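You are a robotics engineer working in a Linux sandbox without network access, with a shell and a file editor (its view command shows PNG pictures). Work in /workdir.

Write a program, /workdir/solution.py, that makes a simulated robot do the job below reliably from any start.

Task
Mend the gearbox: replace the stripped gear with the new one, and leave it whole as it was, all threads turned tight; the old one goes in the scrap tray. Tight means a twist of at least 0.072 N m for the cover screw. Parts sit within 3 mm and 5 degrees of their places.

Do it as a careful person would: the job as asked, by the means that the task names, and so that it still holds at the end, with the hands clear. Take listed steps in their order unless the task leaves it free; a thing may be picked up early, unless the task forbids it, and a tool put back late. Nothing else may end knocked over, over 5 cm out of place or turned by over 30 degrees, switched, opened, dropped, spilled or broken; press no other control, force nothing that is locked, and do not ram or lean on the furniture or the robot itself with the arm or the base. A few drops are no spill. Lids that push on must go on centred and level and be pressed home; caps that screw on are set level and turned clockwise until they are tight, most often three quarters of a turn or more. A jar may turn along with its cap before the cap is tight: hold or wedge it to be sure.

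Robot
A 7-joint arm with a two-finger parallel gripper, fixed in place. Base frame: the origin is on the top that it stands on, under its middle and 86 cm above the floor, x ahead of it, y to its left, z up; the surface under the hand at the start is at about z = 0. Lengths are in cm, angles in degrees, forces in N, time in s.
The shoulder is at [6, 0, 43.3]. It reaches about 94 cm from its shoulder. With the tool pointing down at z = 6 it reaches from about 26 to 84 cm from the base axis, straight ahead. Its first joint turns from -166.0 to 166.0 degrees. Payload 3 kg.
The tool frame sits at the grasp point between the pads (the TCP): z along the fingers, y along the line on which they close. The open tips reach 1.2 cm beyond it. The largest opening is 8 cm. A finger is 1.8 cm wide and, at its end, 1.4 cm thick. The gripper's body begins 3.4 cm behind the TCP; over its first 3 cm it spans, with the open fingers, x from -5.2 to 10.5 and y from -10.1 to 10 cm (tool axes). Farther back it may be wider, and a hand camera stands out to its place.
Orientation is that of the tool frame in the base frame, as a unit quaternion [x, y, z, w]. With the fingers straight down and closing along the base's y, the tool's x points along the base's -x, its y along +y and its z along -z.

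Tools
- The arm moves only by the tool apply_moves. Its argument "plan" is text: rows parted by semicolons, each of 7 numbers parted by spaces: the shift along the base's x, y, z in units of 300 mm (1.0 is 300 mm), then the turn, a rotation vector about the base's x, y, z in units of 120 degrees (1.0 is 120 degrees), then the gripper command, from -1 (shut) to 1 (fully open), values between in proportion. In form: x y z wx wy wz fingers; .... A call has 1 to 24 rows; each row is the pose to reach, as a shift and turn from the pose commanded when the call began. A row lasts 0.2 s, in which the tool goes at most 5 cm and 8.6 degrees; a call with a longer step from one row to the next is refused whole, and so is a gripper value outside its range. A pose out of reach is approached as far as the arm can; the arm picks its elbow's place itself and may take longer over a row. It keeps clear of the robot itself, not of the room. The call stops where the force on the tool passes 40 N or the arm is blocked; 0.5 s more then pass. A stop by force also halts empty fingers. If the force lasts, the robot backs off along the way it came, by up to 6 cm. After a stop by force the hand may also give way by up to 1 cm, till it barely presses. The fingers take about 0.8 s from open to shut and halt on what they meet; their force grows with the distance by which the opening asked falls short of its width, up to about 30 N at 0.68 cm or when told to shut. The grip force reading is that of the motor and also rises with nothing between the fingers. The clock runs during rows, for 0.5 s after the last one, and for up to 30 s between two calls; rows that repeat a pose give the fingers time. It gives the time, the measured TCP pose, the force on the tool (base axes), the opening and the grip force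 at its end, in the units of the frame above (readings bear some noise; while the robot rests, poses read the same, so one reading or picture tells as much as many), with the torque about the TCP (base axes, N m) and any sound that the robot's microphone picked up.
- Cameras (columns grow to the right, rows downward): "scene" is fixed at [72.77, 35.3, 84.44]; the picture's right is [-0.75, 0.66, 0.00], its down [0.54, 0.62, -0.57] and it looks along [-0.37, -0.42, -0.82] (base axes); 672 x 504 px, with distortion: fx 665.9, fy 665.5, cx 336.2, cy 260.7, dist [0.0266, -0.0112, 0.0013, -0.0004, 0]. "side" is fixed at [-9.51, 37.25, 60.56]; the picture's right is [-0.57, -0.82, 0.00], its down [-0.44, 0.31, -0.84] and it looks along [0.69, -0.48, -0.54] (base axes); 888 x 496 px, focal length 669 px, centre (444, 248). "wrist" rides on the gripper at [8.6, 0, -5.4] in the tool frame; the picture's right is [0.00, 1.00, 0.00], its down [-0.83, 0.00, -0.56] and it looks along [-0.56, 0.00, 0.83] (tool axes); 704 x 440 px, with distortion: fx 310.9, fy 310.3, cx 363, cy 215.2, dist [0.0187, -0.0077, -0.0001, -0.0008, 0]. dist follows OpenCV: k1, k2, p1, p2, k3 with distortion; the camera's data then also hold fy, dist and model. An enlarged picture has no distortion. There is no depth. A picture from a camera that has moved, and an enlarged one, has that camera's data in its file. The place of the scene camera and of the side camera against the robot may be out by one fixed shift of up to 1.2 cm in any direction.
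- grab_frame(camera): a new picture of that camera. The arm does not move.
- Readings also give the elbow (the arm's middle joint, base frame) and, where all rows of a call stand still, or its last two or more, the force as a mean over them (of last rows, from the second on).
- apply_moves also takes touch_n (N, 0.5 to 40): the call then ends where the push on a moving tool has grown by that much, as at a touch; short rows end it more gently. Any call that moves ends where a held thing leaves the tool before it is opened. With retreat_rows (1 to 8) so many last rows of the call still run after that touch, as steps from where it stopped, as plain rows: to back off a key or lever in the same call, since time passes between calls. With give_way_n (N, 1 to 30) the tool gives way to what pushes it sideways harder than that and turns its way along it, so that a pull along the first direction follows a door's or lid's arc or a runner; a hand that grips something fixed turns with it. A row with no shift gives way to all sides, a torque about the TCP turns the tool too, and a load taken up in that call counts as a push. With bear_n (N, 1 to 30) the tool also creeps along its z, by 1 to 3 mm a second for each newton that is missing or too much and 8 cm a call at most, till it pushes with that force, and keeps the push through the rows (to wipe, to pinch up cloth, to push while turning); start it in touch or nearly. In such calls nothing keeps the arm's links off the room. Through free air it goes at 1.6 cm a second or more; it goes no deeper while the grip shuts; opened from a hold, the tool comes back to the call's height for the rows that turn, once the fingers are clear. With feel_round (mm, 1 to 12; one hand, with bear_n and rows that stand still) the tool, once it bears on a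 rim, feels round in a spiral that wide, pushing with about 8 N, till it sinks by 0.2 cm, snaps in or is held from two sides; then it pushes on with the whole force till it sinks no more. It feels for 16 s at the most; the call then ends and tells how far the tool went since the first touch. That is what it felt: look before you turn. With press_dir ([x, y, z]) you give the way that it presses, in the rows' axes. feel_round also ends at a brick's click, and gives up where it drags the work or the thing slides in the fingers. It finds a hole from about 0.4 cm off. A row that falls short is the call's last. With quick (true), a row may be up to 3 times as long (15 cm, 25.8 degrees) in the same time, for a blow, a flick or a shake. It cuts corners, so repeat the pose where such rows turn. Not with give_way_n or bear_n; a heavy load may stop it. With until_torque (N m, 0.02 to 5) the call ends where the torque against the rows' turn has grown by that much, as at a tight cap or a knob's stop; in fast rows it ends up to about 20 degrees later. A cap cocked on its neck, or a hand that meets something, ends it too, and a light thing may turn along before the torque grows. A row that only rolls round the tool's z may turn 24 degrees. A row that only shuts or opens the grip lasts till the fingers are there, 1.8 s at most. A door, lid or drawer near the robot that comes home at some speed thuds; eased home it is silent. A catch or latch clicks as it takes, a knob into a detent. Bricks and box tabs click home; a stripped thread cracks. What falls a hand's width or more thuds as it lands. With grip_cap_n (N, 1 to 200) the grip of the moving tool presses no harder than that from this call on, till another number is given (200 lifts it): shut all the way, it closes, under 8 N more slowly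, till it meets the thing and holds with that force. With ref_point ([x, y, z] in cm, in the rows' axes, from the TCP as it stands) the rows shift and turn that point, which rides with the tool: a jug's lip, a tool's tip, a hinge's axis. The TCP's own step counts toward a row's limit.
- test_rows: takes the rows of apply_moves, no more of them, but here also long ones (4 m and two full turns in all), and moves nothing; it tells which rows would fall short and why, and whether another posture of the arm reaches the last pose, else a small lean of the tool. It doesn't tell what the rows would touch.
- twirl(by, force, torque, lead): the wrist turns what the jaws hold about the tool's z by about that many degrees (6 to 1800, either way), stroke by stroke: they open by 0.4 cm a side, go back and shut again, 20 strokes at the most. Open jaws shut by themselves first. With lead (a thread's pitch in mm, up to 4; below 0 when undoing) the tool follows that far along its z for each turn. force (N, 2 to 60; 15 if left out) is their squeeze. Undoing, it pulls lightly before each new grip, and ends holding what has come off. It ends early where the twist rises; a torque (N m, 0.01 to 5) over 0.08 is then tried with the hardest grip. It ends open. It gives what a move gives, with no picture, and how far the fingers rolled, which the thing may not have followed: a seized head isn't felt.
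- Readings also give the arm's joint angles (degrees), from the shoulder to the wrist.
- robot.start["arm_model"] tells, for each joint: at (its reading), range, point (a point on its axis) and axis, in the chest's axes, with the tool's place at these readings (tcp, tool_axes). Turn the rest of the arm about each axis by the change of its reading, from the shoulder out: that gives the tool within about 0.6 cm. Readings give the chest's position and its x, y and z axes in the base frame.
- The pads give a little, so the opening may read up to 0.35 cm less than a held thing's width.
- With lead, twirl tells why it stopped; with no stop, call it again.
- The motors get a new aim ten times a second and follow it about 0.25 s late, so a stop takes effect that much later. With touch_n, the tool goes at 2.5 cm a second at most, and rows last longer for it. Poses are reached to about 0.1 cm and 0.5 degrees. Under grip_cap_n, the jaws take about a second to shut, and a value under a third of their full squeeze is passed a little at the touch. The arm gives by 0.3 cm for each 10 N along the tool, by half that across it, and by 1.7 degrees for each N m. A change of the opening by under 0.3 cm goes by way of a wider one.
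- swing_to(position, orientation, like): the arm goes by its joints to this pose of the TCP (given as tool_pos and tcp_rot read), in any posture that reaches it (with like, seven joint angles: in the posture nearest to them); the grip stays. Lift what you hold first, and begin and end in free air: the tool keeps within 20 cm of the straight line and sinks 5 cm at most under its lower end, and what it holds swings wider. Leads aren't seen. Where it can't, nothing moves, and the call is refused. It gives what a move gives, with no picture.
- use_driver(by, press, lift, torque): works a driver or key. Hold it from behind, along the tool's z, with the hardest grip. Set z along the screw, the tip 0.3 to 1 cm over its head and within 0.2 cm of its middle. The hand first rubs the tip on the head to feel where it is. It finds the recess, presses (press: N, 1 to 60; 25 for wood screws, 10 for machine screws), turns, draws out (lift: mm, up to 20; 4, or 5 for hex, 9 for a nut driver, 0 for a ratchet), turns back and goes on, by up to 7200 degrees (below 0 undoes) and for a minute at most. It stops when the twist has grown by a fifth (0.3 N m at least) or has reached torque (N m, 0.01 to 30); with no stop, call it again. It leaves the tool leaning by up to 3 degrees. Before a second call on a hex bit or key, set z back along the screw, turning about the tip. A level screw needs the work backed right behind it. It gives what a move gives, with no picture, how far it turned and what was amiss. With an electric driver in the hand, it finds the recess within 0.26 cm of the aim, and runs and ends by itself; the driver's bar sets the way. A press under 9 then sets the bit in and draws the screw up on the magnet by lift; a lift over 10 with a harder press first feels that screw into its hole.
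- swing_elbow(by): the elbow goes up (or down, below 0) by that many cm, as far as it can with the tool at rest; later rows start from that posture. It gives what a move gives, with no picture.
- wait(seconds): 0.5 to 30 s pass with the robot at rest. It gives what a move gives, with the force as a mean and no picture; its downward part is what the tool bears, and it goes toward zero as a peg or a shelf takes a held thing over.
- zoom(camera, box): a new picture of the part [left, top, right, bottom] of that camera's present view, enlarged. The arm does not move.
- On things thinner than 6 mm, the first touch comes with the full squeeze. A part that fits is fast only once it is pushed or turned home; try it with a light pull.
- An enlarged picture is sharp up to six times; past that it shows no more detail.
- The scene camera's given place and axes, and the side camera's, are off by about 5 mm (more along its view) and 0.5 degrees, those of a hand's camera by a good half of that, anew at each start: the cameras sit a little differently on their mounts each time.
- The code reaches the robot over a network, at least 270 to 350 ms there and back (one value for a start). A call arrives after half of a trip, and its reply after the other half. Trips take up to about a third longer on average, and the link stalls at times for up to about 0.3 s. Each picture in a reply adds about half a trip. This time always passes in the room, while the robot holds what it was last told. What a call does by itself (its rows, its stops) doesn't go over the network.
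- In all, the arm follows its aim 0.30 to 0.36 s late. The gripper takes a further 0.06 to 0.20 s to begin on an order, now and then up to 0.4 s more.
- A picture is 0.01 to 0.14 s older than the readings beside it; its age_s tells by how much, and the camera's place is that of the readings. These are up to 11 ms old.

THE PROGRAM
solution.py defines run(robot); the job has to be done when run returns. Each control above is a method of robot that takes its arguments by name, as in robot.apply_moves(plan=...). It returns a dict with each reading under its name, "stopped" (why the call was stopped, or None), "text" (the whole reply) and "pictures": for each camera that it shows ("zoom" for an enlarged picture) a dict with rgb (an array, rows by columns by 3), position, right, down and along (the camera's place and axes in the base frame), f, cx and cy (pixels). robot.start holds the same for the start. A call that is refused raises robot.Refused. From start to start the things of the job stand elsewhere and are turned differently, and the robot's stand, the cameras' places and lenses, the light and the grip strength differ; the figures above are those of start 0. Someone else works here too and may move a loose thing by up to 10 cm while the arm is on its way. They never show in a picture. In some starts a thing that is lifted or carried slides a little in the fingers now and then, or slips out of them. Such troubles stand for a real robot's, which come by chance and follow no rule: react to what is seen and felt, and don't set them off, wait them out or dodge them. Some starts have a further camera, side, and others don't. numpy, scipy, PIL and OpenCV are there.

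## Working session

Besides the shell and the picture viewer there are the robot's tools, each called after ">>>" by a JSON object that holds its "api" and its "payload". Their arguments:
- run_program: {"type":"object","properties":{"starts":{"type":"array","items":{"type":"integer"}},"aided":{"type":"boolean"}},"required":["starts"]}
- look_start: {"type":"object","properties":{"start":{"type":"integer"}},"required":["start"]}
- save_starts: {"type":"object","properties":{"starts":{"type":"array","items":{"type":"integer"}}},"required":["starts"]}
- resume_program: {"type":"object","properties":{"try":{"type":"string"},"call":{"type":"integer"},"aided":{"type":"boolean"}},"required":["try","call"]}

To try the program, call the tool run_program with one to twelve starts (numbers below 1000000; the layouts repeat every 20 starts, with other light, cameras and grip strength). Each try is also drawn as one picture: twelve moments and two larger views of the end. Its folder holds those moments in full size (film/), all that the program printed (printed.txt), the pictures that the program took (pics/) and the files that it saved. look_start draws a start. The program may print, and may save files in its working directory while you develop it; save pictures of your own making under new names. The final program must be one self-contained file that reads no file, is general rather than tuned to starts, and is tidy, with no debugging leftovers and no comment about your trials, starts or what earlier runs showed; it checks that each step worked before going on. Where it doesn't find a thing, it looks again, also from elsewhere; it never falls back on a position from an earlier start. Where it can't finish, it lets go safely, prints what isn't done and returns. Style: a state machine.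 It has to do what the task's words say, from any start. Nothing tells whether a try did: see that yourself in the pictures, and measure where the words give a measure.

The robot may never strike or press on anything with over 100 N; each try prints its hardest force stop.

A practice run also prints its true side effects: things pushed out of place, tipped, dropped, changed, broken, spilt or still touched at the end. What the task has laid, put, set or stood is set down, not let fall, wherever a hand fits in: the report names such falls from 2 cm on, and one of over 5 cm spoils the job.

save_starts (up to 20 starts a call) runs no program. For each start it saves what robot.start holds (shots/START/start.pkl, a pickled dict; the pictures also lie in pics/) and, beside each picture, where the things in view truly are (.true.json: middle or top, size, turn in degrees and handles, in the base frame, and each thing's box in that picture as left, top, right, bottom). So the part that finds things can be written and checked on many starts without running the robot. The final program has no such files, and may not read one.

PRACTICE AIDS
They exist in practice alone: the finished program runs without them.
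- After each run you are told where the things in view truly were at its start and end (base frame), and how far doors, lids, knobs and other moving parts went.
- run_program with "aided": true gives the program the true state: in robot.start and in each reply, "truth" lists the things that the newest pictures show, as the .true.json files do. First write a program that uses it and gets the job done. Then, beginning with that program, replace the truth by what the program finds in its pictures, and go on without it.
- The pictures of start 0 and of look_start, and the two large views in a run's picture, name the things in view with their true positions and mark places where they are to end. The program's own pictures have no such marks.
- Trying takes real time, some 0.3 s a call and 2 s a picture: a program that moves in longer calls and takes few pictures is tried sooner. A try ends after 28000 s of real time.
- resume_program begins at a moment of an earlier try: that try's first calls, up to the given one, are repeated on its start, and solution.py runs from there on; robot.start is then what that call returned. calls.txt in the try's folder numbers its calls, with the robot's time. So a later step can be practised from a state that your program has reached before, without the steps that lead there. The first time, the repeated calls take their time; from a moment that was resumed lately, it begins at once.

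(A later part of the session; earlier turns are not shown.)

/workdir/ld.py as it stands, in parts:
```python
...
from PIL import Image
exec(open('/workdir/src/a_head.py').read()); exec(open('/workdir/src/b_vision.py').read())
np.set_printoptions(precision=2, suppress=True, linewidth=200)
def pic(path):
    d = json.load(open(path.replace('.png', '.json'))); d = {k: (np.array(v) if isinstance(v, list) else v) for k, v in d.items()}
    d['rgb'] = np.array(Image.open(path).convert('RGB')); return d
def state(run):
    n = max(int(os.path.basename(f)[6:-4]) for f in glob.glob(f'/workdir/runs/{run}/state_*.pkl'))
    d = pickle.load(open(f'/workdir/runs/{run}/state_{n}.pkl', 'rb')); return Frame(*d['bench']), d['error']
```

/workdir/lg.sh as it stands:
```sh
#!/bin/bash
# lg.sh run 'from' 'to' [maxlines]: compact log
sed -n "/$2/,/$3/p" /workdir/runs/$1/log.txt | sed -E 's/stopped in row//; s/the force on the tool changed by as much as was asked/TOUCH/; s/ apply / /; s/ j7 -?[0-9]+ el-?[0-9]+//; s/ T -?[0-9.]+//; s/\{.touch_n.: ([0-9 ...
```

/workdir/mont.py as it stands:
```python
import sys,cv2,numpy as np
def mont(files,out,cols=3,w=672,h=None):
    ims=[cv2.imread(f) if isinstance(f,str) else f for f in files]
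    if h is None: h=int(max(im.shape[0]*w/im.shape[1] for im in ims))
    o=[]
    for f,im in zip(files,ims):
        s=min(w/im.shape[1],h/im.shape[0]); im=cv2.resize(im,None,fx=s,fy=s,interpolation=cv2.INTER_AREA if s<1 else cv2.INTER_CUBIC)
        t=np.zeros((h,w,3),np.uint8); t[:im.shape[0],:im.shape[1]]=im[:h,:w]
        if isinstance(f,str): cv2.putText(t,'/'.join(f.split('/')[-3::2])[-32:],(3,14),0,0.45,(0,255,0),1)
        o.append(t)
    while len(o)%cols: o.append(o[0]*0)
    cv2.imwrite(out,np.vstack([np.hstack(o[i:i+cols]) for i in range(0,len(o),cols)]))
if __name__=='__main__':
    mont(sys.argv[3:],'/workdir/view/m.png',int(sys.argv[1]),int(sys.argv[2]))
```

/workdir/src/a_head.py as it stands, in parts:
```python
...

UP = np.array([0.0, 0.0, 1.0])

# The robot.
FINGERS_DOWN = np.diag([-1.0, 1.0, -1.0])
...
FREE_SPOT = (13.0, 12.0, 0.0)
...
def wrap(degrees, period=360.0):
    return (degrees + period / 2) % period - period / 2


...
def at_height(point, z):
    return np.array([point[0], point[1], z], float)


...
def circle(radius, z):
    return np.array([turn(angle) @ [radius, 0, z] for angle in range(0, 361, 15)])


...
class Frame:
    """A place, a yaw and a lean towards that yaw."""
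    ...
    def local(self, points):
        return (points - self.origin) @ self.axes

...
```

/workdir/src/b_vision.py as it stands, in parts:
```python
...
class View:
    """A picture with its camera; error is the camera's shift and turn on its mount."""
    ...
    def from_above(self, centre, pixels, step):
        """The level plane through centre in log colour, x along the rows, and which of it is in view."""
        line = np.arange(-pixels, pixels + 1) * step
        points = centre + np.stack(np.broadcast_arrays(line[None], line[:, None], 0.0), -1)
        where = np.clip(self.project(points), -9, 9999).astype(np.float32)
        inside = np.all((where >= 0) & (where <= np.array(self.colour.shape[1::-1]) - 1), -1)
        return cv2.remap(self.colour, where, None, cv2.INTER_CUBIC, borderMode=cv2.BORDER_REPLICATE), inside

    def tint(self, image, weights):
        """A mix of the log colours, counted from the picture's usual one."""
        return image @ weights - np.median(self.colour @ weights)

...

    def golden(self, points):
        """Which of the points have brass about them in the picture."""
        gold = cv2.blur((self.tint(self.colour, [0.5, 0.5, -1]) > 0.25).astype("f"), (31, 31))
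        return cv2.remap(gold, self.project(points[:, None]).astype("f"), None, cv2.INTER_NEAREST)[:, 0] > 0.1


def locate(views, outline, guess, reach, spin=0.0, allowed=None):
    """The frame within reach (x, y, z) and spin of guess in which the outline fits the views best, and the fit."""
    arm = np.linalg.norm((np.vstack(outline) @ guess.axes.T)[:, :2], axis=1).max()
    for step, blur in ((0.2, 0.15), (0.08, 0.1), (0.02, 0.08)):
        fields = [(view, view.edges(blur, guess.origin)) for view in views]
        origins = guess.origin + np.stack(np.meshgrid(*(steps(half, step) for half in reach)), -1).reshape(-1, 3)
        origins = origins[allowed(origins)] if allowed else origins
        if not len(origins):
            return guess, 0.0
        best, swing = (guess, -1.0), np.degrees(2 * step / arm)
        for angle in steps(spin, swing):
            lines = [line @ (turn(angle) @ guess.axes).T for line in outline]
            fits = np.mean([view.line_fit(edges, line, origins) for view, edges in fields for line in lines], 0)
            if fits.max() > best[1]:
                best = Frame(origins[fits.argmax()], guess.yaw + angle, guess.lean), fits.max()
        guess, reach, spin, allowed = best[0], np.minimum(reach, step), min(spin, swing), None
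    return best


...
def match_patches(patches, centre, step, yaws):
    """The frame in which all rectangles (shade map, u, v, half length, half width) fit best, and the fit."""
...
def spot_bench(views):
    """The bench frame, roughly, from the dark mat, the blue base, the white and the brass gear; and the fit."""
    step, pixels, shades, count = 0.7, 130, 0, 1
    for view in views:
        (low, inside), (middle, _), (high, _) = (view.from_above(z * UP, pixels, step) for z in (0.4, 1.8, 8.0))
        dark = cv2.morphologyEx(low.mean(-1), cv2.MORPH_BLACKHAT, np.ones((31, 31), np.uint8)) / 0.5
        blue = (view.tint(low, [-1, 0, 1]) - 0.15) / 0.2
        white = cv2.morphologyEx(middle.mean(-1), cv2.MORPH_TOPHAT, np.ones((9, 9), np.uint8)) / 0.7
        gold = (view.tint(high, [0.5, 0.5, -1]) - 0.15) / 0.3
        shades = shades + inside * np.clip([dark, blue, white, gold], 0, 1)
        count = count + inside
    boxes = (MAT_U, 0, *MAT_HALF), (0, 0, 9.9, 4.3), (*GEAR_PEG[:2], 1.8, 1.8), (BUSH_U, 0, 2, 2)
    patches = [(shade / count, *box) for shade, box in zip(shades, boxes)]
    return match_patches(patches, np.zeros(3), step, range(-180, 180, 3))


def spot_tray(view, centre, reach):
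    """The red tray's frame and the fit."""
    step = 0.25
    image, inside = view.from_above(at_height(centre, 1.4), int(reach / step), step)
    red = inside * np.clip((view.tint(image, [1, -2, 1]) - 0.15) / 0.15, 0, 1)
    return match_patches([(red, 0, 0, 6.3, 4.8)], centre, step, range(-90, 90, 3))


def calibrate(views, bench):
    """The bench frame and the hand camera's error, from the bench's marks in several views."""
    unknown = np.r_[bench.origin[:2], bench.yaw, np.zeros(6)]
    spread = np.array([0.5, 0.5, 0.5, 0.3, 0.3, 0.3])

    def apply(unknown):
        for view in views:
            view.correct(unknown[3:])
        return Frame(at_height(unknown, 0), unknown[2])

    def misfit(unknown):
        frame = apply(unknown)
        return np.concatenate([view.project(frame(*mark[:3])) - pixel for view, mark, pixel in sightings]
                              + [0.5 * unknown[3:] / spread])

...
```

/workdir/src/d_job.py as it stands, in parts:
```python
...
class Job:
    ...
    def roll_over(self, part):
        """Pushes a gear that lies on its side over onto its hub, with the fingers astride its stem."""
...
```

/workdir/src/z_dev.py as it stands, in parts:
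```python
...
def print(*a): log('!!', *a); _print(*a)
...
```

>>> {"api": "run_program", "payload": {"starts": [0,22,23,14,33,8,7,41,44,46,51,52], "aided": true}}

```text
start 0: the program ran to its end; ended at 3162 s after 1099 calls; force stops 0; side effects: none; picture: runs/030_start0/film.png
truly, at the start (base frame, cm): black gear middle [53.7, -4.9, 6.4], turned 180.0 degrees; new gear middle [69.9, -0.4, 1.5], turned 180.0 degrees; brass output gear middle [47.8, -4.9, 8.4], turned 180.0 degrees; gearbox cover middle [50.9, -4.9, 8.9], turned 180.0 degrees; cover screw middle [58.2, -4.9, 8.2], turned -180.0 degrees; cover screw middle [43.6, -4.9, 8.2], turned -180.0 degrees; stripped gear middle [50.9, -4.9, 6.7], turned 180.0 degrees; scrap tray top [25.4, -10.6, 0.4], turned -172.0 degrees; leaflet middle [46.0, -32.2, 13.3], turned -171.0 degrees; scrap tray middle [25.4, -10.6, 1.3], turned -172.0 degrees; cross screwdriver middle [24.6, -0.7, 1.5], turned 175.0 degrees; black wall adapter middle [65.0, -55.3, 17.0], turned 180.0 degrees
truly, at the end (base frame, cm): black gear middle [53.7, -4.9, 6.4], turned 180.0 degrees; new gear middle [69.9, -0.4, 1.5], turned 180.0 degrees; brass output gear middle [60.8, -8.8, 2.7], turned 179.0 degrees; gearbox cover middle [72.4, -10.6, 2.7], turned 177.0 degrees; cover screw middle [88.7, -16.0, 0.8], turned 26.0 degrees; cover screw middle [65.2, -10.1, 2.0], turned -122.0 degrees; stripped gear middle [50.9, -4.9, 6.7], turned 180.0 degrees; scrap tray top [25.4, -10.6, 0.4], turned -172.0 degrees; leaflet middle [46.0, -32.2, 13.3], turned -171.0 degrees; cross screwdriver middle [24.6, -0.7, 1.5], turned 175.0 degrees
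Trouble: a move was stopped (stopped in row 9: the held thing left the tool; the commanded pose is now the measured one).
Trouble: the brass gear does not stand up.
Trouble: the brass gear does not stand up.
Trouble: the brass gear does not stand up.
Trouble: the brass gear does not stand up.
Not done: lift the brass gear, park the brass gear, lift the stripped gear, scrap the stripped gear, fetch the new gear, fit the new gear, fetch the brass gear, fit the brass gear, fetch the cover, fit the cover, tighten the far screw, tighten the near screw.

start 22: the program ran to its end; ended at 626 s after 299 calls; force stops 0; side effects: none; picture: runs/030_start22/film.png
truly, at the start (base frame, cm): black gear middle [53.7, -4.9, 6.4], turned 180.0 degrees; new gear middle [69.9, -0.4, 1.5], turned 180.0 degrees; brass output gear middle [47.8, -4.9, 8.4], turned 180.0 degrees; gearbox cover middle [50.9, -4.9, 8.9], turned 180.0 degrees; cover screw middle [58.2, -4.9, 8.2], turned -180.0 degrees; cover screw middle [43.6, -4.9, 8.2], turned -180.0 degrees; stripped gear middle [50.9, -4.9, 6.7], turned 180.0 degrees; scrap tray top [30.8, -13.6, 0.4], turned 171.0 degrees; cross screwdriver middle [29.2, 0.2, 1.5], turned -163.0 degrees
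truly, at the end (base frame, cm): black gear middle [53.7, -4.9, 6.4], turned 180.0 degrees; new gear middle [50.9, -4.9, 6.7], turned 180.0 degrees; brass output gear middle [47.8, -4.9, 8.4], turned 180.0 degrees; gearbox cover middle [50.9, -4.9, 8.9], turned -180.0 degrees; cover screw middle [58.2, -4.9, 8.7], turned -143.0 degrees; cover screw middle [43.6, -4.9, 8.7], turned -144.0 degrees; stripped gear middle [28.6, -12.8, 1.5], turned 93.0 degrees; scrap tray top [30.8, -13.6, 0.4], turned 171.0 degrees; leaflet middle [46.7, -32.2, 13.3], turned 178.0 degrees; cross screwdriver middle [29.2, 0.2, 1.5], turned -163.0 degrees; scrap tray middle [30.8, -13.6, 1.3], turned 171.0 degrees
The gearbox is mended.

start 23: the program ran to its end; ended at 649 s after 307 calls; force stops 0; side effects: none; picture: runs/030_start23/film.png
truly, at the start (base frame, cm): black gear middle [48.7, -4.9, 6.4], turned 180.0 degrees; new gear middle [64.9, -0.4, 1.5], turned 180.0 degrees; brass output gear middle [42.8, -4.9, 8.4], turned 180.0 degrees; gearbox cover middle [45.9, -4.9, 8.9], turned 180.0 degrees; cover screw middle [53.2, -4.9, 8.2], turned 180.0 degrees; cover screw middle [38.6, -4.9, 8.2], turned 180.0 degrees; stripped gear middle [45.9, -4.9, 6.7], turned 180.0 degrees; scrap tray top [26.0, -7.8, 0.4], turned -180.0 degrees; leaflet middle [56.2, -30.4, 13.3], turned 177.0 degrees; scrap tray middle [26.0, -7.8, 1.3], turned -180.0 degrees; cross screwdriver middle [22.9, 2.7, 1.5], turned 170.0 degrees
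truly, at the end (base frame, cm): black gear middle [48.7, -4.9, 6.4], turned 180.0 degrees; new gear middle [45.9, -4.9, 6.7], turned 180.0 degrees; brass output gear middle [42.8, -4.9, 8.4], turned -179.0 degrees; gearbox cover middle [45.9, -4.9, 8.9], turned -179.0 degrees; cover screw middle [53.2, -4.9, 8.7], turned -136.0 degrees; cover screw middle [38.6, -4.9, 8.7], turned -146.0 degrees; stripped gear middle [27.9, -8.9, 1.5], turned 75.0 degrees; scrap tray top [26.0, -7.8, 0.4], turned -180.0 degrees; leaflet middle [56.2, -30.4, 13.3], turned 177.0 degrees; scrap tray middle [26.0, -7.8, 1.3], turned -180.0 degrees; cross screwdriver middle [22.9, 2.7, 1.5], turned 170.0 degrees
The gearbox is mended.

start 14: the program ran to its end; ended at 656 s after 301 calls; force stops 0; side effects: none; picture: runs/030_start14/film.png
truly, at the start (base frame, cm): black gear middle [58.7, -4.9, 6.4], turned 180.0 degrees; new gear middle [74.9, -0.4, 1.5], turned 180.0 degrees; brass output gear middle [52.8, -4.9, 8.4], turned 180.0 degrees; gearbox cover middle [55.9, -4.9, 8.9], turned 180.0 degrees; cover screw middle [63.2, -4.9, 8.2], turned 180.0 degrees; cover screw middle [48.6, -4.9, 8.2], turned 180.0 degrees; stripped gear middle [55.9, -4.9, 6.7], turned 180.0 degrees; scrap tray top [38.2, -4.9, 0.4], turned 87.0 degrees; leaflet middle [56.3, -25.8, 13.3], turned 179.0 degrees; scrap tray middle [38.2, -4.9, 1.3], turned 87.0 degrees; cross screwdriver middle [35.5, 7.4, 1.5], turned -176.0 degrees; black tool tray middle [11.6, -32.5, 3.0], turned 180.0 degrees; black wall adapter middle [70.0, -55.3, 17.0], turned 180.0 degrees
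truly, at the end (base frame, cm): black gear middle [58.7, -4.9, 6.4], turned 180.0 degrees; new gear middle [55.9, -4.9, 6.7], turned 180.0 degrees; brass output gear middle [52.8, -4.9, 8.4], turned 180.0 degrees; gearbox cover middle [55.9, -4.9, 8.9], turned -179.0 degrees; cover screw middle [63.2, -4.9, 8.7], turned -136.0 degrees; cover screw middle [48.6, -4.9, 8.7], turned -147.0 degrees; stripped gear middle [37.6, -3.0, 1.5], turned 169.0 degrees; scrap tray top [38.2, -4.9, 0.4], turned 87.0 degrees; leaflet middle [56.3, -25.8, 13.3], turned 179.0 degrees; scrap tray middle [38.2, -4.9, 1.3], turned 87.0 degrees; cross screwdriver middle [35.5, 7.4, 1.5], turned -176.0 degrees
The gearbox is mended.

start 33: the program ran to its end; ended at 651 s after 306 calls; force stops 0; side effects: none; picture: runs/030_start33/film.png
truly, at the start (base frame, cm): black gear middle [48.7, -4.9, 6.4], turned 180.0 degrees; new gear middle [64.9, -0.4, 1.5], turned 180.0 degrees; brass output gear middle [42.8, -4.9, 8.4], turned 180.0 degrees; gearbox cover middle [45.9, -4.9, 8.9], turned 180.0 degrees; cover screw middle [53.2, -4.9, 8.2], turned 180.0 degrees; cover screw middle [38.6, -4.9, 8.2], turned 180.0 degrees; stripped gear middle [45.9, -4.9, 6.7], turned 180.0 degrees; scrap tray top [24.8, -10.1, 0.4], turned 141.0 degrees; leaflet middle [55.9, -27.1, 13.3], turned 177.0 degrees; scrap tray middle [24.8, -10.1, 1.3], turned 141.0 degrees; black tool tray middle [1.6, -32.5, 3.0], turned 180.0 degrees
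truly, at the end (base frame, cm): black gear middle [48.7, -4.9, 6.4], turned 180.0 degrees; new gear middle [45.9, -4.9, 6.7], turned -180.0 degrees; brass output gear middle [42.8, -4.9, 8.4], turned 179.0 degrees; gearbox cover middle [45.9, -4.9, 8.9], turned 180.0 degrees; cover screw middle [53.2, -4.9, 8.7], turned -138.0 degrees; cover screw middle [38.6, -4.9, 8.7], turned -134.0 degrees; stripped gear middle [26.8, -11.2, 1.5], turned 99.0 degrees; scrap tray top [24.8, -10.1, 0.4], turned 141.0 degrees; leaflet middle [55.9, -27.1, 13.3], turned 177.0 degrees; scrap tray middle [24.8, -10.1, 1.3], turned 141.0 degrees; cross screwdriver middle [25.3, 10.4, 1.5], turned 173.0 degrees
The gearbox is mended.

start 8: the program ran to its end; ended at 679 s after 317 calls; force stops 1, the hardest at 40 N; side effects: none; picture: runs/030_start8/film.png
truly, at the start (base frame, cm): black gear middle [38.7, -4.9, 6.4], turned 180.0 degrees; new gear middle [54.9, -0.4, 1.5], turned 180.0 degrees; brass output gear middle [32.8, -4.9, 8.4], turned 180.0 degrees; gearbox cover middle [35.9, -4.9, 8.9], turned 180.0 degrees; cover screw middle [43.2, -4.9, 8.2], turned 180.0 degrees; cover screw middle [28.6, -4.9, 8.2], turned 180.0 degrees; stripped gear middle [35.9, -4.9, 6.7], turned 180.0 degrees; scrap tray top [21.0, -13.0, 0.4], turned 103.0 degrees; leaflet middle [39.7, -34.7, 13.3], turned -171.0 degrees; black wall adapter middle [50.0, -55.3, 17.0], turned 180.0 degrees; scrap tray middle [21.0, -13.0, 1.3], turned 103.0 degrees; cross screwdriver middle [24.3, 4.6, 1.5], turned 160.0 degrees
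truly, at the end (base frame, cm): black gear middle [38.7, -4.9, 6.4], turned 180.0 degrees; new gear middle [35.9, -4.9, 6.7], turned -180.0 degrees; brass output gear middle [32.8, -4.9, 8.4], turned -179.0 degrees; gearbox cover middle [35.9, -4.9, 8.9], turned 180.0 degrees; cover screw middle [43.2, -4.9, 8.7], turned -141.0 degrees; cover screw middle [28.6, -4.9, 8.7], turned -143.0 degrees; stripped gear middle [20.7, -15.7, 1.5], turned 91.0 degrees; scrap tray top [21.0, -13.0, 0.4], turned 103.0 degrees; cross screwdriver middle [24.3, 4.6, 1.5], turned 160.0 degrees; leaflet middle [39.7, -34.7, 13.3], turned -171.0 degrees; scrap tray middle [21.0, -13.0, 1.3], turned 103.0 degrees
The gearbox is mended.

start 7: the program ran to its end; ended at 659 s after 303 calls; force stops 0; side effects: none; picture: runs/030_start7/film.png
truly, at the start (base frame, cm): black gear middle [4.9, 58.7, 6.4], turned -90.0 degrees; new gear middle [0.4, 74.9, 1.5], turned -90.0 degrees; brass output gear middle [4.9, 52.8, 8.4], turned -90.0 degrees; gearbox cover middle [4.9, 55.9, 8.9], turned -90.0 degrees; cover screw middle [4.9, 63.2, 8.2], turned -90.0 degrees; cover screw middle [4.9, 48.6, 8.2], turned -90.0 degrees; stripped gear middle [4.9, 55.9, 6.7], turned -90.0 degrees; scrap tray top [8.0, 32.1, 0.4], turned -90.0 degrees; scrap tray middle [8.0, 32.1, 1.3], turned -90.0 degrees; leaflet middle [28.7, 51.9, 13.3], turned -92.0 degrees; cross screwdriver middle [-6.9, 34.7, 1.5], turned -113.0 degrees
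truly, at the end (base frame, cm): black gear middle [4.9, 58.7, 6.4], turned -90.0 degrees; new gear middle [4.9, 55.9, 6.7], turned -90.0 degrees; brass output gear middle [4.9, 52.8, 8.4], turned -90.0 degrees; gearbox cover middle [4.9, 55.9, 8.9], turned -90.0 degrees; cover screw middle [4.9, 63.2, 8.7], turned -52.0 degrees; cover screw middle [4.9, 48.6, 8.7], turned -62.0 degrees; stripped gear middle [7.7, 32.2, 1.5], turned -175.0 degrees; scrap tray top [8.0, 32.1, 0.4], turned -90.0 degrees; leaflet middle [28.7, 51.9, 13.3], turned -92.0 degrees; cross screwdriver middle [-6.9, 34.7, 1.5], turned -113.0 degrees; scrap tray middle [8.0, 32.1, 1.3], turned -90.0 degrees
The gearbox is mended.

start 41: the program ran to its end; ended at 673 s after 318 calls; force stops 0; side effects: none; picture: runs/030_start41/film.png
truly, at the start (base frame, cm): black gear middle [53.7, -4.9, 6.4], turned 180.0 degrees; new gear middle [69.9, -0.4, 1.5], turned 180.0 degrees; brass output gear middle [47.8, -4.9, 8.4], turned 180.0 degrees; gearbox cover middle [50.9, -4.9, 8.9], turned 180.0 degrees; cover screw middle [58.2, -4.9, 8.2], turned 180.0 degrees; cover screw middle [43.6, -4.9, 8.2], turned 180.0 degrees; stripped gear middle [50.9, -4.9, 6.7], turned 180.0 degrees; scrap tray top [26.8, -8.7, 0.4], turned 172.0 degrees; leaflet middle [44.1, -34.7, 13.3], turned 163.0 degrees; scrap tray middle [26.8, -8.7, 1.3], turned 172.0 degrees; black tool tray middle [6.6, -32.5, 3.0], turned 180.0 degrees
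truly, at the end (base frame, cm): black gear middle [53.7, -4.9, 6.4], turned 180.0 degrees; new gear middle [50.9, -4.9, 6.7], turned 180.0 degrees; brass output gear middle [47.8, -4.9, 8.4], turned 180.0 degrees; gearbox cover middle [50.8, -4.9, 8.9], turned 180.0 degrees; cover screw middle [58.2, -4.9, 8.7], turned -141.0 degrees; cover screw middle [43.6, -4.9, 8.7], turned -145.0 degrees; stripped gear middle [28.8, -9.0, 1.5], turned 79.0 degrees; scrap tray top [26.8, -8.7, 0.4], turned 172.0 degrees; leaflet middle [44.1, -34.7, 13.3], turned 163.0 degrees; scrap tray middle [26.8, -8.7, 1.3], turned 172.0 degrees
The gearbox is mended.

start 44: the program ran to its end; ended at 637 s after 305 calls; force stops 0; side effects: none; picture: runs/030_start44/film.png
truly, at the start (base frame, cm): black gear middle [53.7, -4.9, 6.4], turned 180.0 degrees; new gear middle [69.9, -0.4, 1.5], turned 180.0 degrees; brass output gear middle [47.8, -4.9, 8.4], turned 180.0 degrees; gearbox cover middle [50.9, -4.9, 8.9], turned 180.0 degrees; cover screw middle [58.2, -4.9, 8.2], turned 180.0 degrees; cover screw middle [43.6, -4.9, 8.2], turned 180.0 degrees; stripped gear middle [50.9, -4.9, 6.7], turned 180.0 degrees; scrap tray top [29.9, -8.4, 0.4], turned 168.0 degrees; leaflet middle [45.2, -36.6, 13.3], turned -172.0 degrees; scrap tray middle [29.9, -8.4, 1.3], turned 168.0 degrees; black wall adapter middle [65.0, -55.3, 17.0], turned 180.0 degrees
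truly, at the end (base frame, cm): black gear middle [53.7, -4.9, 6.4], turned 180.0 degrees; new gear middle [50.9, -4.9, 6.7], turned 180.0 degrees; brass output gear middle [47.8, -4.9, 8.4], turned -180.0 degrees; gearbox cover middle [50.9, -4.9, 8.9], turned -180.0 degrees; cover screw middle [58.2, -4.9, 8.7], turned -143.0 degrees; cover screw middle [43.6, -4.9, 8.7], turned -144.0 degrees; stripped gear middle [29.9, -8.8, 1.5], turned 75.0 degrees; scrap tray top [29.9, -8.4, 0.4], turned 168.0 degrees; leaflet middle [45.2, -36.6, 13.3], turned -172.0 degrees; scrap tray middle [29.9, -8.4, 1.3], turned 168.0 degrees
The gearbox is mended.

start 46: the program ran to its end; ended at 639 s after 298 calls; force stops 0; side effects: none; picture: runs/030_start46/film.png
truly, at the start (base frame, cm): black gear middle [48.7, -4.9, 6.4], turned 180.0 degrees; new gear middle [64.9, -0.4, 1.5], turned 180.0 degrees; brass output gear middle [42.8, -4.9, 8.4], turned 180.0 degrees; gearbox cover middle [45.9, -4.9, 8.9], turned 180.0 degrees; cover screw middle [53.2, -4.9, 8.2], turned 180.0 degrees; cover screw middle [38.6, -4.9, 8.2], turned 180.0 degrees; stripped gear middle [45.9, -4.9, 6.7], turned 180.0 degrees; scrap tray top [24.5, -10.9, 0.4], turned 180.0 degrees; leaflet middle [38.9, -27.8, 13.3], turned -178.0 degrees; cross screwdriver middle [22.8, 1.6, 1.5], turned -154.0 degrees; scrap tray middle [24.5, -10.9, 1.3], turned 180.0 degrees
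truly, at the end (base frame, cm): black gear middle [48.7, -4.9, 6.4], turned 180.0 degrees; new gear middle [45.9, -4.9, 6.7], turned -180.0 degrees; brass output gear middle [42.8, -4.9, 8.4], turned 179.0 degrees; gearbox cover middle [45.9, -4.9, 8.9], turned -179.0 degrees; cover screw middle [53.2, -4.9, 8.7], turned -144.0 degrees; cover screw middle [38.6, -4.9, 8.7], turned -152.0 degrees; stripped gear middle [26.6, -11.9, 1.5], turned 88.0 degrees; scrap tray top [24.5, -10.9, 0.4], turned 180.0 degrees; leaflet middle [38.9, -27.8, 13.3], turned -178.0 degrees; scrap tray middle [24.5, -10.9, 1.3], turned 180.0 degrees; cross screwdriver middle [22.8, 1.6, 1.5], turned -154.0 degrees
The gearbox is mended.

start 51: the program ran to its end; ended at 654 s after 298 calls; force stops 0; side effects: none; picture: runs/030_start51/film.png
truly, at the start (base frame, cm): black gear middle [53.7, -4.9, 6.4], turned 180.0 degrees; new gear middle [69.9, -0.4, 1.5], turned 180.0 degrees; brass output gear middle [47.8, -4.9, 8.4], turned 180.0 degrees; gearbox cover middle [50.9, -4.9, 8.9], turned 180.0 degrees; cover screw middle [58.2, -4.9, 8.2], turned 180.0 degrees; cover screw middle [43.6, -4.9, 8.2], turned 180.0 degrees; stripped gear middle [50.9, -4.9, 6.7], turned 180.0 degrees; scrap tray top [32.1, -7.4, 0.4], turned -161.0 degrees; cross screwdriver middle [40.5, 5.2, 1.5], turned -180.0 degrees
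truly, at the end (base frame, cm): black gear middle [53.7, -4.9, 6.4], turned 180.0 degrees; new gear middle [50.9, -4.9, 6.7], turned 180.0 degrees; brass output gear middle [47.8, -4.9, 8.4], turned 180.0 degrees; gearbox cover middle [50.9, -4.9, 8.9], turned -180.0 degrees; cover screw middle [58.2, -4.9, 8.7], turned -143.0 degrees; cover screw middle [43.6, -4.9, 8.7], turned -144.0 degrees; stripped gear middle [29.7, -7.8, 1.5], turned 73.0 degrees; scrap tray top [32.1, -7.4, 0.4], turned -161.0 degrees; cross screwdriver middle [40.5, 5.2, 1.5], turned -180.0 degrees; leaflet middle [50.9, -32.3, 13.3], turned -168.0 degrees; scrap tray middle [32.1, -7.4, 1.3], turned -161.0 degrees
The gearbox is mended.

start 52: the program ran to its end; ended at 677 s after 318 calls; force stops 0; side effects: none; picture: runs/030_start52/film.png
truly, at the start (base frame, cm): black gear middle [58.7, -4.9, 6.4], turned 180.0 degrees; new gear middle [74.9, -0.4, 1.5], turned 180.0 degrees; brass output gear middle [52.8, -4.9, 8.4], turned 180.0 degrees; gearbox cover middle [55.9, -4.9, 8.9], turned 180.0 degrees; cover screw middle [63.2, -4.9, 8.2], turned 180.0 degrees; cover screw middle [48.6, -4.9, 8.2], turned 180.0 degrees; stripped gear middle [55.9, -4.9, 6.7], turned 180.0 degrees; scrap tray top [39.3, -10.6, 0.4], turned -2.0 degrees; cross screwdriver middle [34.2, 9.2, 1.5], turned 171.0 degrees
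truly, at the end (base frame, cm): black gear middle [58.7, -4.9, 6.4], turned 180.0 degrees; new gear middle [55.9, -4.9, 6.7], turned 179.0 degrees; brass output gear middle [52.8, -4.9, 8.4], turned 179.0 degrees; gearbox cover middle [55.9, -5.0, 8.9], turned -180.0 degrees; cover screw middle [63.2, -4.9, 8.7], turned -146.0 degrees; cover screw middle [48.6, -4.9, 8.7], turned -137.0 degrees; stripped gear middle [36.9, -11.5, 1.5], turned 90.0 degrees; scrap tray top [39.3, -10.6, 0.4], turned -2.0 degrees; leaflet middle [62.9, -28.8, 13.3], turned 177.0 degrees; scrap tray middle [39.3, -10.6, 1.3], turned -2.0 degrees; cross screwdriver middle [34.2, 9.2, 1.5], turned 171.0 degrees
The gearbox is mended.
```

```bash
cd /workdir; python3 slips.py 30 30; W=210 ./lg.sh 030_start0 '== park the brass' 'XXX' 125 | grep -vE "^ ?[0-9]+ zoom" | sed -E 's/; scrap tra.*//; s/ F \[[^]]*\]//'
```

```text
030_start0 park the brass gear call 207 t429 from [-3.07, -0.08, 14.36] to [19.38, -5.52, 14.58] slide 11.2 twist 1 tilt 25 w 0.0
== park the brass gear call 205
 206 425.5 [-3.07 -0.08 14.36] y-0 w 0.99 29.90 
 truth brass out [-3.2 -0.1 13.7] y-0 t0
 207 428.8 [19.38 -5.52 14.58] y-0 w 0.00 21.00 9: the held thing left the tool 
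 truth brass out [ 9.9 -3.9 2.7] y-1 t25; gearbox c [21.5 -5.7 2.7] y-3 t0; cover scr [ 37.8 -11.1 0.8] y-154 t180; cover scr [14.3 -5.2 2. ] y58 t0
!! Trouble: a move was stopped ( 9: the held thing left the tool; the commanded pose is now the measured one).
 208 430.2 [19.38 -5.52 14.58] y-0 w 0.99 0.20 
== lift the brass gear call 208
 209 433.0 [-3.25 0.04 14.71] y-0 w 0.99 0.10 
 truth scrap tra [-25.5 -5.7 1.3] y8 t0
find brass gear 0.23 [-0.71 0.93 0. ] 0.00
 211 436.5 [-3.06 0.05 14.44] y60 w 0.99 0.10 
find brass gear 0.13 [ 1.28 -0.49 0. ] 0.00
 213 442.9 [-3.05 -0.09 14.42] y-100 w 0.99 0.00 
 215 447.6 [-3.08 -0.04 14.41] y-0 w 0.99 0.10 
 217 452.1 [-2.96 0.02 14.49] y100 w 0.99 0.10 
poses brass gear [7.21 0.06 0. ] y0.0 0.24; [-19.06 -3.94 0.2 ] y-171.3 0.17; [ 9.52 -2.63 3.2 ] y124.4 0.24;
 219 469.8 [ 7.14 -1.02 14.44] y-78 w 0.99 0.00 
 220 471.7 [ 8.43 -0.97 14.46] y-100 w 0.99 0.10 
 222 476.4 [ 8.44 -1.22 14.57] y0 w 0.99 0.10 
 224 481.0 [ 8.48 -1.15 14.51] y100 w 0.99 0.20 
poses brass gear [ 9.14 -3.09 -0.36] y0.0 0.31; [11.58 -4.02 -0.2 ] y-164.1 0.17; [5.81 0.01 3.05] y-96.1 0.26;
 226 492.0 [-1.82 -0.12 14.51] y-78 w 0.99 0.10 
 227 493.8 [-3.04 0.12 14.52] y-100 w 0.99 0.00 
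 229 498.4 [-3.05 -0.04 14.49] y0 w 0.99 0.10 
 231 503.0 [-3.17 -0.01 14.48] y100 w 0.99 0.00 
poses brass gear [7.23 0.05 0. ] y0.0 0.24; [0.39 4.51 0.2 ] y-90.0 0.22; [ 9.57 -2.57 3.2 ] y127.3 0.24;
 233 520.6 [ 6.04 0.03 14.49] y-78 w 0.99 0.00 
 234 522.4 [ 7.1 0.06 14.58] y-100 w 0.99 0.10 
 236 527.1 [ 7.19 -0.06 14.46] y0 w 0.99 0.10 
 238 531.6 [ 7.12 0.08 14.55] y100 w 0.99 0.00 
poses brass gear [ 9.14 -3.07 -0.42] y0.0 0.25; [ 4.46 -1.86 0.09] y129.3 0.14; [ 7.3 -0.6 3.09] y-70.2 0.18;
 240 542.3 [11.64 5.25 14.5 ] y-78 w 0.99 0.00 
 241 544.2 [12.06 5.94 14.59] y-100 w 0.99 0.00 
 243 548.8 [12.04 5.9 14.54] y0 w 0.99 0.10 
 245 553.4 [11.95 5.98 14.47] y100 w 0.99 0.10 
poses brass gear [ 9.05 -2.87 0. ] y0.0 0.23; [10.47 -5.2 0.2 ] y111.5 0.26; [20.48 -4.81 3.2 ] y88.7 0.25;
 247 566.1 [10.16 -2.85 14.49] y-78 w 0.99 0.10 
 248 567.9 [10.05 -4.09 14.39] y-100 w 0.99 0.00 
 250 572.5 [ 9.98 -4. 14.44] y0 w 0.99 0.00 
 252 577.1 [10.04 -3.99 14.51] y100 w 0.99 0.00 
poses brass gear [10.21 -4.38 0.12] y0.0 0.23; [11.44 -5.34 0.66] y136.1 0.37; [ 8.33 -6.32 3.11] y46.9 0.23;
pose [10.25 -4.2 2.93] -133.87 [-0.94 1.92]
 255 589.1 [10.14 -4.1 14.53] y-76 w 0.99 0.00 
 256 591.9 [10.22 -4.11 14.46] y-134 w 0.99 0.10 
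 257 593.7 [10.22 -4.11 14.45] y-134 w 5.14 0.10 
 258 597.8 t5 [10.35 -4.16 7.08] y-134 w 5.14 0.00 
 259 599.2 [10.35 -4.14 7.09] y-134 w 5.14 0.00 
 260 601.1 t5 [10.36 -4.21 6.83] y-134 w 5.13 0.00 5: TOUCH 
 261 604.6 [11.41 -5.38 6.84] y-134 w 1.04 0.00 
 262 606.4 [11.4 -5.38 6.83] y-134 w 2.27 0.20 
 263 608.5 [11.37 -5.3 14.66] y-134 w 2.27 0.00 
 264 610.0 [11.45 -5.36 14.64] y-134 w 2.27 0.00 
find brass gear 0.27 [-1.28 1.04 0. ] 0.00
 266 613.5 [11.48 -5.31 14.35] y-74 w 2.27 0.10 
find brass gear 0.23 [-1.22 0.73 0. ] 0.00
 268 616.2 [11.46 -5.31 14.44] y-100 w 2.27 0.00 
 270 620.9 [11.52 -5.36 14.49] y-0 w 2.27 0.10 
 272 625.5 [11.44 -5.37 14.49] y100 w 2.27 0.00 
poses brass gear [10.34 -4.4 0. ] y0.0 0.19; [10.55 -5.2 0.2 ] y113.4 0.22; [4.77 0.05 3.2 ] y-84.9 0.23;
 274 638.9 [ 5.66 -2.15 14.47] y-78 w 2.27 0.20 
 275 640.7 [ 4.98 -1.79 14.55] y-100 w 2.27 0.10 
 277 645.3 [ 4.94 -1.8 14.54] y0 w 2.27 0.10 
 279 649.9 [ 4.88 -1.71 14.47] y100 w 2.27 0.10 
poses brass gear [ 7.14 -0.03 -0.12] y0.0 0.18; [ 2.92 -2.27 -0.05] y126.0 0.18; [2.65 0.13 3.41] y-90.2 0.25;
 281 659.9 [10.69 -4.96 14.43] y-78 w 2.27 0.00 
 282 661.7 [11.45 -5.32 14.51] y-100 w 2.27 0.10 
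 284 666.4 [11.46 -5.33 14.52] y0 w 2.27 0.10 
 286 671.1 [11.41 -5.36 14.43] y100 w 2.27 0.00 
poses brass gear [10.39 -4.44 0. ] y0.0 0.19; [10.61 -5.16 0.2 ] y114.6 0.21; [4.77 0.11 3.2 ] y-82.2 0.23;
 288 684.1 [ 5.77 -2.09 14.43] y-78 w 2.27 0.00 
 289 686.0 [ 5.06 -1.77 14.46] y-100 w 2.27 0.10 
 291 690.7 [ 4.97 -1.62 14.48] y0 w 2.27 0.00 
 293 695.3 [ 5.02 -1.61 14.45] y100 w 2.27 0.00 
poses brass gear [ 7.14 -0.03 -0.05] y0.0 0.18; [ 2.87 -2.27 -0.02] y126.0 0.17; [2.61 0.13 3.48] y-90.2 0.24;
 295 705.5 [11.19 5.02 14.45] y-78 w 2.27 0.00 
 296 707.3 [11.94 5.89 14.55] y-100 w 2.27 0.00 
 298 711.9 [12.03 6.03 14.44] y0 w 2.27 0.00 
 300 716.6 [11.95 6.05 14.56] y100 w 2.27 0.00 
poses brass gear [ 9.07 -2.89 0. ] y0.0 0.26; [10.53 -5.17 0.2 ] y112.8 0.26; [20.55 -4.83 3.2 ] y87.8 0.26;
 302 730.3 [10.41 -3.02 14.46] y-78 w 2.27 0.00 
 303 732.2 [10.19 -4.07 14.42] y-100 w 2.27 0.10 
 305 736.8 [10.03 -4.06 14.59] y-0 w 2.27 0.00 
 307 741.5 [ 9.95 -4.14 14.63] y100 w 2.27 0.10 
poses brass gear [10.1 -4.23 0.31] y0.0 0.24; [11.46 -5.32 0.66] y136.1 0.37; [12.24 -2.93 3.07] y-147.8 0.25;
```

```bash
cd /workdir; ls runs/030_start0/pics | grep png | sed -n '1,30p' | tr '\n' ' '; f=($(ls runs/030_start0/pics/*zoom.png | sort -V)); python3 mont.py 3 440 ${f[@]:7:3} ${f[@]:22:3}; grep -n "passed" runs/030_start8/log.txt | cut -c1-200
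```

```text
000_scene.png 000_side.png 000_wrist.png 007_zoom.png 010_zoom.png 012_zoom.png 1001_zoom.png 1003_zoom.png 1014_zoom.png 1017_zoom.png 1020_zoom.png 1022_zoom.png 1024_zoom.png 1027_zoom.png 1029_zoom.png 1031_zoom.png 1034_zoom.png 1036_zoom.png 1038_zoom.png 1041_zoom.png 1043_zoom.png 1045_zoom.png 1048_zoom.png 1050_zoom.png 1052_zoom.png 1055_zoom.png 1057_zoom.png 1059_zoom.png 1071_zoom.png 1073_zoom.png 388:  287 611.9 apply {'touch_n': 3} [-3.16  0.04  8.95] y-5 j7 -80 el26 F [-0.6, 0.4, -0.4] T 0.01 w 2.27 0.00 stopped in row 7: the force on the tool passed its limit at 40 N (the readings are from 
```

View /workdir/view/m.png

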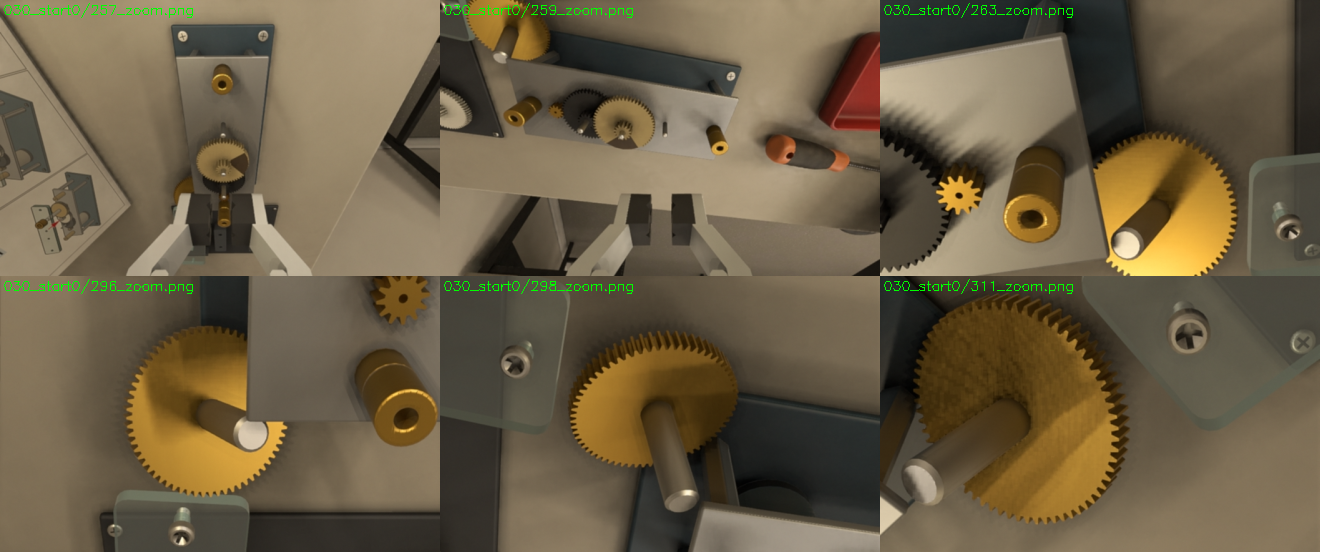

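```bash
cd /workdir; cat ld.py
python3 - <<'EOF'
def sub(path, pairs):
    s = open(path).read()
    for a, b in pairs:
        assert s.count(a) == 1, (s.count(a), a)
        s = s.replace(a, b)
    open(path, 'w').write(s)
s = open('src/b_vision.py').read()
a = s.index("\n    def golden(self, points):"); b = s.index("\n\ndef locate(")
s = s[:a] + s[b:]
a = s.index("def spot_tray("); b = s.index("def calibrate(")
s = s[:a] + '''def spot_tray(view, centre, reach):
    """The red tray's frame and the fit."""
    step = 0.25
    image, inside = view.from_above(at_height(centre, 1.4), int(reach / step), step)
    red = inside * np.clip((view.tint(image, RED) - 0.15) / 0.15, 0, 1)
    return match_patches([(red, 0, 0, 6.3, 4.8)], centre, step, range(-90, 90, 3))


def spot_brass(views, centre, reach):
    """The middle of the brass gear's disc, roughly, as the largest golden patch; and the fit."""
    step, found = 0.25, []
    for z in np.arange(1.5, 9):
        gold, count = 0, 1
        for view in views:
            image, inside = view.from_above(at_height(centre, z), int(reach / step), step)
            gold, count = gold + inside * np.clip((view.tint(image, GOLD) - 0.25) / 0.15, 0, 1), count + inside
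        frame, fit = match_patches([(gold / count, 0, 0, 1.8, 1.8)], centre, step, [0])
        found.append((frame(0, 0, z), fit))
    return max(found, key=lambda pair: pair[1])


''' + s[b:]
s = s.replace("view.tint(low, [-1, 0, 1])", "view.tint(low, BLUE)").replace("view.tint(high, [0.5, 0.5, -1])", "view.tint(high, GOLD)")
open('src/b_vision.py', 'w').write(s)
sub('src/a_head.py', [("UP = np.array([0.0, 0.0, 1.0])\n", "UP = np.array([0.0, 0.0, 1.0])\nRED, BLUE, GOLD = [1, -2, 1], [-1, 0, 1], [0.5, 0.5, -1]\n")])
EOF
grep -n "zoom\|^poses\|^find" runs/030_start0/log.txt | sed -n '5,32p' | cut -c1-60 | tr '\n' '|' | sed -E "s/ zoom \{'camera': 'wrist'\}//g; s/ +/ /g"; ls runs/030_start0/pics/*zoom.png | sort -V | sed -n '5,30p' | xargs -n1 basename | tr '\n' ' '; echo; ls runs/027_start0/pics/*zoom.png | sort -V | sed -n '10,30p'| xargs -n1 basename | tr '\n' ' '
```

```text
import json, pickle, numpy as np, cv2, glob, os
from PIL import Image
exec(open('/workdir/src/a_head.py').read()); exec(open('/workdir/src/b_vision.py').read())
np.set_printoptions(precision=2, suppress=True, linewidth=200)
def pic(path):
    d = json.load(open(path.replace('.png', '.json'))); d = {k: (np.array(v) if isinstance(v, list) else v) for k, v in d.items()}
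    d['rgb'] = np.array(Image.open(path).convert('RGB')); return d
def state(run):
    n = max(int(os.path.basename(f)[6:-4]) for f in glob.glob(f'/workdir/runs/{run}/state_*.pkl'))
    d = pickle.load(open(f'/workdir/runs/{run}/state_{n}.pkl', 'rb')); return Frame(*d['bench']), d['error']
271: 210|272:find brass gear 0.23 [-0.71 0.93 0. ] 0.00|274: 212|275:find brass gear 0.13 [ 1.28 -0.49 0. ] 0.00|277: 214|279: 216|281: 218|282:poses brass gear [7.21 0.06 0. ] y0.0 0.24; [-19.06 -3|285: 221|287: 223|289: 225|290:poses brass gear [ 9.14 -3.09 -0.36] y0.0 0.31; [11.58 -|293: 228|295: 230|297: 232|298:poses brass gear [7.23 0.05 0. ] y0.0 0.24; [0.39 4.51 |301: 235|303: 237|305: 239|306:poses brass gear [ 9.14 -3.07 -0.42] y0.0 0.25; [ 4.46 -|309: 242|311: 244|313: 246|314:poses brass gear [ 9.05 -2.87 0. ] y0.0 0.23; [10.47 -|317: 249|319: 251|321: 253|322:poses brass gear [10.21 -4.38 0.12] y0.0 0.23; [11.44 -|250_zoom.png 253_zoom.png 255_zoom.png 257_zoom.png 259_zoom.png 263_zoom.png 265_zoom.png 267_zoom.png 270_zoom.png 273_zoom.png 275_zoom.png 278_zoom.png 281_zoom.png 283_zoom.png 286_zoom.png 288_zoom.png 290_zoom.png 294_zoom.png 296_zoom.png 298_zoom.png 311_zoom.png 313_zoom.png 315_zoom.png 317_zoom.png 319_zoom.png 323_zoom.png 
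283_zoom.png 288_zoom.png 290_zoom.png 292_zoom.png 305_zoom.png 313_zoom.png 319_zoom.png 334_zoom.png 337_zoom.png 339_zoom.png 343_zoom.png 345_zoom.png 347_zoom.png 349_zoom.png 351_zoom.png 354_zoom.png 357_zoom.png 359_zoom.png 361_zoom.png 363_zoom.png 375_zoom.png 
```

```bash
cd /workdir; cat > tv10.py <<'EOF'
from ld import *
import time
OUT = circle(2.5, 2.1), circle(0.5, 5.6)
def best_pose(views, middle, leans, sh=2.1):
    found=[]
    for lean in leans:
        seen, fit = locate(views, [l - sh*UP for l in OUT], Frame(middle, 0, lean), (2, 2, 1.2), 180 if lean else 0)
        found.append((Frame(seen(0,0,-sh), seen.yaw, lean), fit))
    return found
import sys
for run, wides, closes in (('030_start0', [((255,257,259),(-3,0)), ((286,288,290),(12,6))], [(263,265,267),(294,296,298)]),
                           ('029_start0', [((355,357,359),(26,4.5))], [(362,364,366)])):
    b, err = state(run)
    V = lambda ns: [View(pic(f'runs/{run}/pics/{n}_zoom.png'), err) for n in ns]
    for ns, at in wides:
        t=time.time(); p, fit = spot_brass(V(ns), b(*at), 20); print(run, ns, b.local(p), round(fit,2), round(time.time()-t,1))
    for ns in closes:
        t=time.time(); 
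        for f, fit in best_pose(V(ns), p, (0, 18, 36, 60, 90, 120)): print('   ', f.lean, b.local(f.origin), 'tip', b.local(f(0,0,5.6)), round(wrap(f.yaw-b.yaw)), round(fit,2))
        print(round(time.time()-t,1))
EOF
python3 tv10.py; grep -n "zoom\|^poses\|^find\|^search" runs/027_start0/log.txt | sed -n '14,34p' | cut -c1-50 | tr '\n' '|' | sed -E "s/ zoom \{'camera': 'wrist'\}//g; s/ +/ /g"
```

```text
030_start0 (255, 257, 259) [-17.5   3.5   1.5] 0.48 0.4
030_start0 (286, 288, 290) [10.5 -3.5  1.5] 0.42 0.3
    0 [ 9.15 -3.1  -0.38] tip [ 9.15 -3.1   5.22] 0 0.31
    18 [10.5  -4.06 -0.1 ] tip [ 9.08 -3.06  5.23] 145 0.39
    36 [11.81 -4.91  0.69] tip [ 9.08 -3.06  5.22] 146 0.35
    60 [ 7.58 -2.79  0.67] tip [11.99 -4.81  3.47] -25 0.26
    90 [ 6.8  -4.59  2.98] tip [12.29 -3.48  2.98] 11 0.26
    120 [ 7.44 -1.73  3.6 ] tip [11.86 -3.74  0.8 ] -24 0.2
24.5
    0 [ 9.14 -3.1  -0.4 ] tip [ 9.14 -3.1   5.2 ] 0 0.31
    18 [10.34 -4.32 -0.05] tip [ 9.11 -3.1   5.28] 135 0.43
    36 [11.74 -5.01  0.69] tip [ 9.08 -3.07  5.22] 144 0.39
    60 [ 9.19 -2.27 -0.76] tip [10.97 -6.79  2.04] -69 0.26
    90 [ 6.79 -3.78  2.62] tip [12.37 -4.28  2.62] -5 0.26
    120 [12.12 -2.76  3.02] tip [ 8.16 -5.57  0.22] -145 0.24
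26.0
029_start0 (355, 357, 359) [14.25 10.5   1.5 ] 0.45 0.3
    0 [13.72 10.85 -0.25] tip [13.72 10.85  5.35] 0 0.21
    18 [13.88 10.88 -0.5 ] tip [14.21  9.19  4.82] -79 0.25
    36 [13.44 11.55  0.36] tip [14.72  8.52  4.89] -67 0.49
    60 [12.64  8.25  0.32] tip [14.79 12.6   3.12] 64 0.29
    90 [14.59 13.65  1.09] tip [12.86  8.33  1.09] -108 0.26
    120 [14.15  7.68  3.71] tip [13.95 12.53  0.91] 92 0.24
23.5
335: 250|336:poses new gear [(array([-0.03, -0. , 0. ]),|352: 262|366: 269|375: 275|376:poses brass gear [(array([-0.03, -0.04, 0. ]|397: 289|399:poses brass gear [(array([1.61, 1.39, 0. ]), |403: 292|404:poses brass gear [(array([-12.18, 1.51, 0.|406: 294|407:poses brass gear [(array([-1.03, -0.59, -0.75]|410: 297|411:poses brass gear [(array([-12.31, -2.82, 0.|413: 299|414:poses brass gear [(array([-0.34, -0.8 , -0.24]|416: 301|417:poses brass gear [(array([-6.91, -8.52, 0. ]|419: 303|420:poses brass gear [(array([-0.19, 1.32, -0.14]|423: 305|
```

```bash
cd /workdir; sed -i 's/RED, BLUE, GOLD = \[1, -2, 1\], \[-1, 0, 1\], \[0.5, 0.5, -1\]/RED, BLUE, GOLD = [1, -2, 1], [-1, 0, 1], [-0.5, 1.5, -1]/' src/a_head.py; cat tv5.py | head -30; sed -i 's/^    for ns in closes:/    for ns in closes if len(sys.argv)>1 else ():/' tv10.py; python3 tv10.py; ls shots | tr '\n' ' '
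```

```text
import pickle,os
from multiprocessing import Pool
from lay import layout
MAT_U=22.6
exec(open('src/a_head.py').read()+open('src/b_vision.py').read())
step=.7; pixels=int(92/step)
def maps(views):
    out=[]
    near = np.hypot(*np.mgrid[-pixels:pixels + 1, -pixels:pixels + 1]) < pixels
    for view in views:
        image, inside = view.from_above(0.4 * UP, pixels, step)
        light = image.mean(-1)
        around = cv2.morphologyEx(light, cv2.MORPH_CLOSE, np.ones((31, 31), np.uint8))
        out.append((near * inside * np.clip((around - light) / 0.5, 0, 1), near * inside * np.clip((view.tint(image, [-1, 0, 1]) - 0.15) / 0.2, 0, 1), inside*1.))
    return np.sum(out,0)
def score(patches,G,psi):
    half = int(max(np.hypot(abs(u) + length, width) + 4 for _, u, v, length, width in patches) / step)
    line = np.arange(-half, half + 1) * step; t=f=0
    Y,X=np.mgrid[-pixels:pixels+1,-pixels:pixels+1]*step; ok=np.hypot(X-G[0],Y-G[1])<4
    for yaw in range(-180,180,6):
        local = (line[None] + 1j * line[:, None]) * np.exp(-1j * np.radians(yaw)); total=1
        for shade, u, v, length, width in patches:
            outside = np.maximum(abs(local.real - u) - length, abs(local.imag - v) - width)
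            body, band = outside <= 0, (outside > 0) & (outside < 2.5)
            shape = (body / body.sum() - band / band.sum()).astype("f")
            total = total * np.maximum(cv2.filter2D(shade.astype("f"), -1, shape, borderType=cv2.BORDER_CONSTANT), 0) ** (1 / len(patches))
        if abs(wrap(yaw-psi))<20: t=max(t,total[ok].max()); f=max(f,total[np.hypot(X-G[0],Y-G[1])>9].max())
        elif abs(wrap(yaw-psi))>30: f=max(f,total.max())
    return t,f
def f(k):
030_start0 (255, 257, 259) [10.25 -4.75  2.5 ] 0.3 0.3
030_start0 (286, 288, 290) [10.5 -3.5  1.5] 0.41 0.2
029_start0 (355, 357, 359) [14.25 10.5   1.5 ] 0.45 0.2
0 1 10 11 12 120 13 14 141 15 16 162 17 18 183 19 2 204 225 246 267 288 3 309 330 351 372 393 4 414 435 456 477 498 5 519 6 7 8 9 
```

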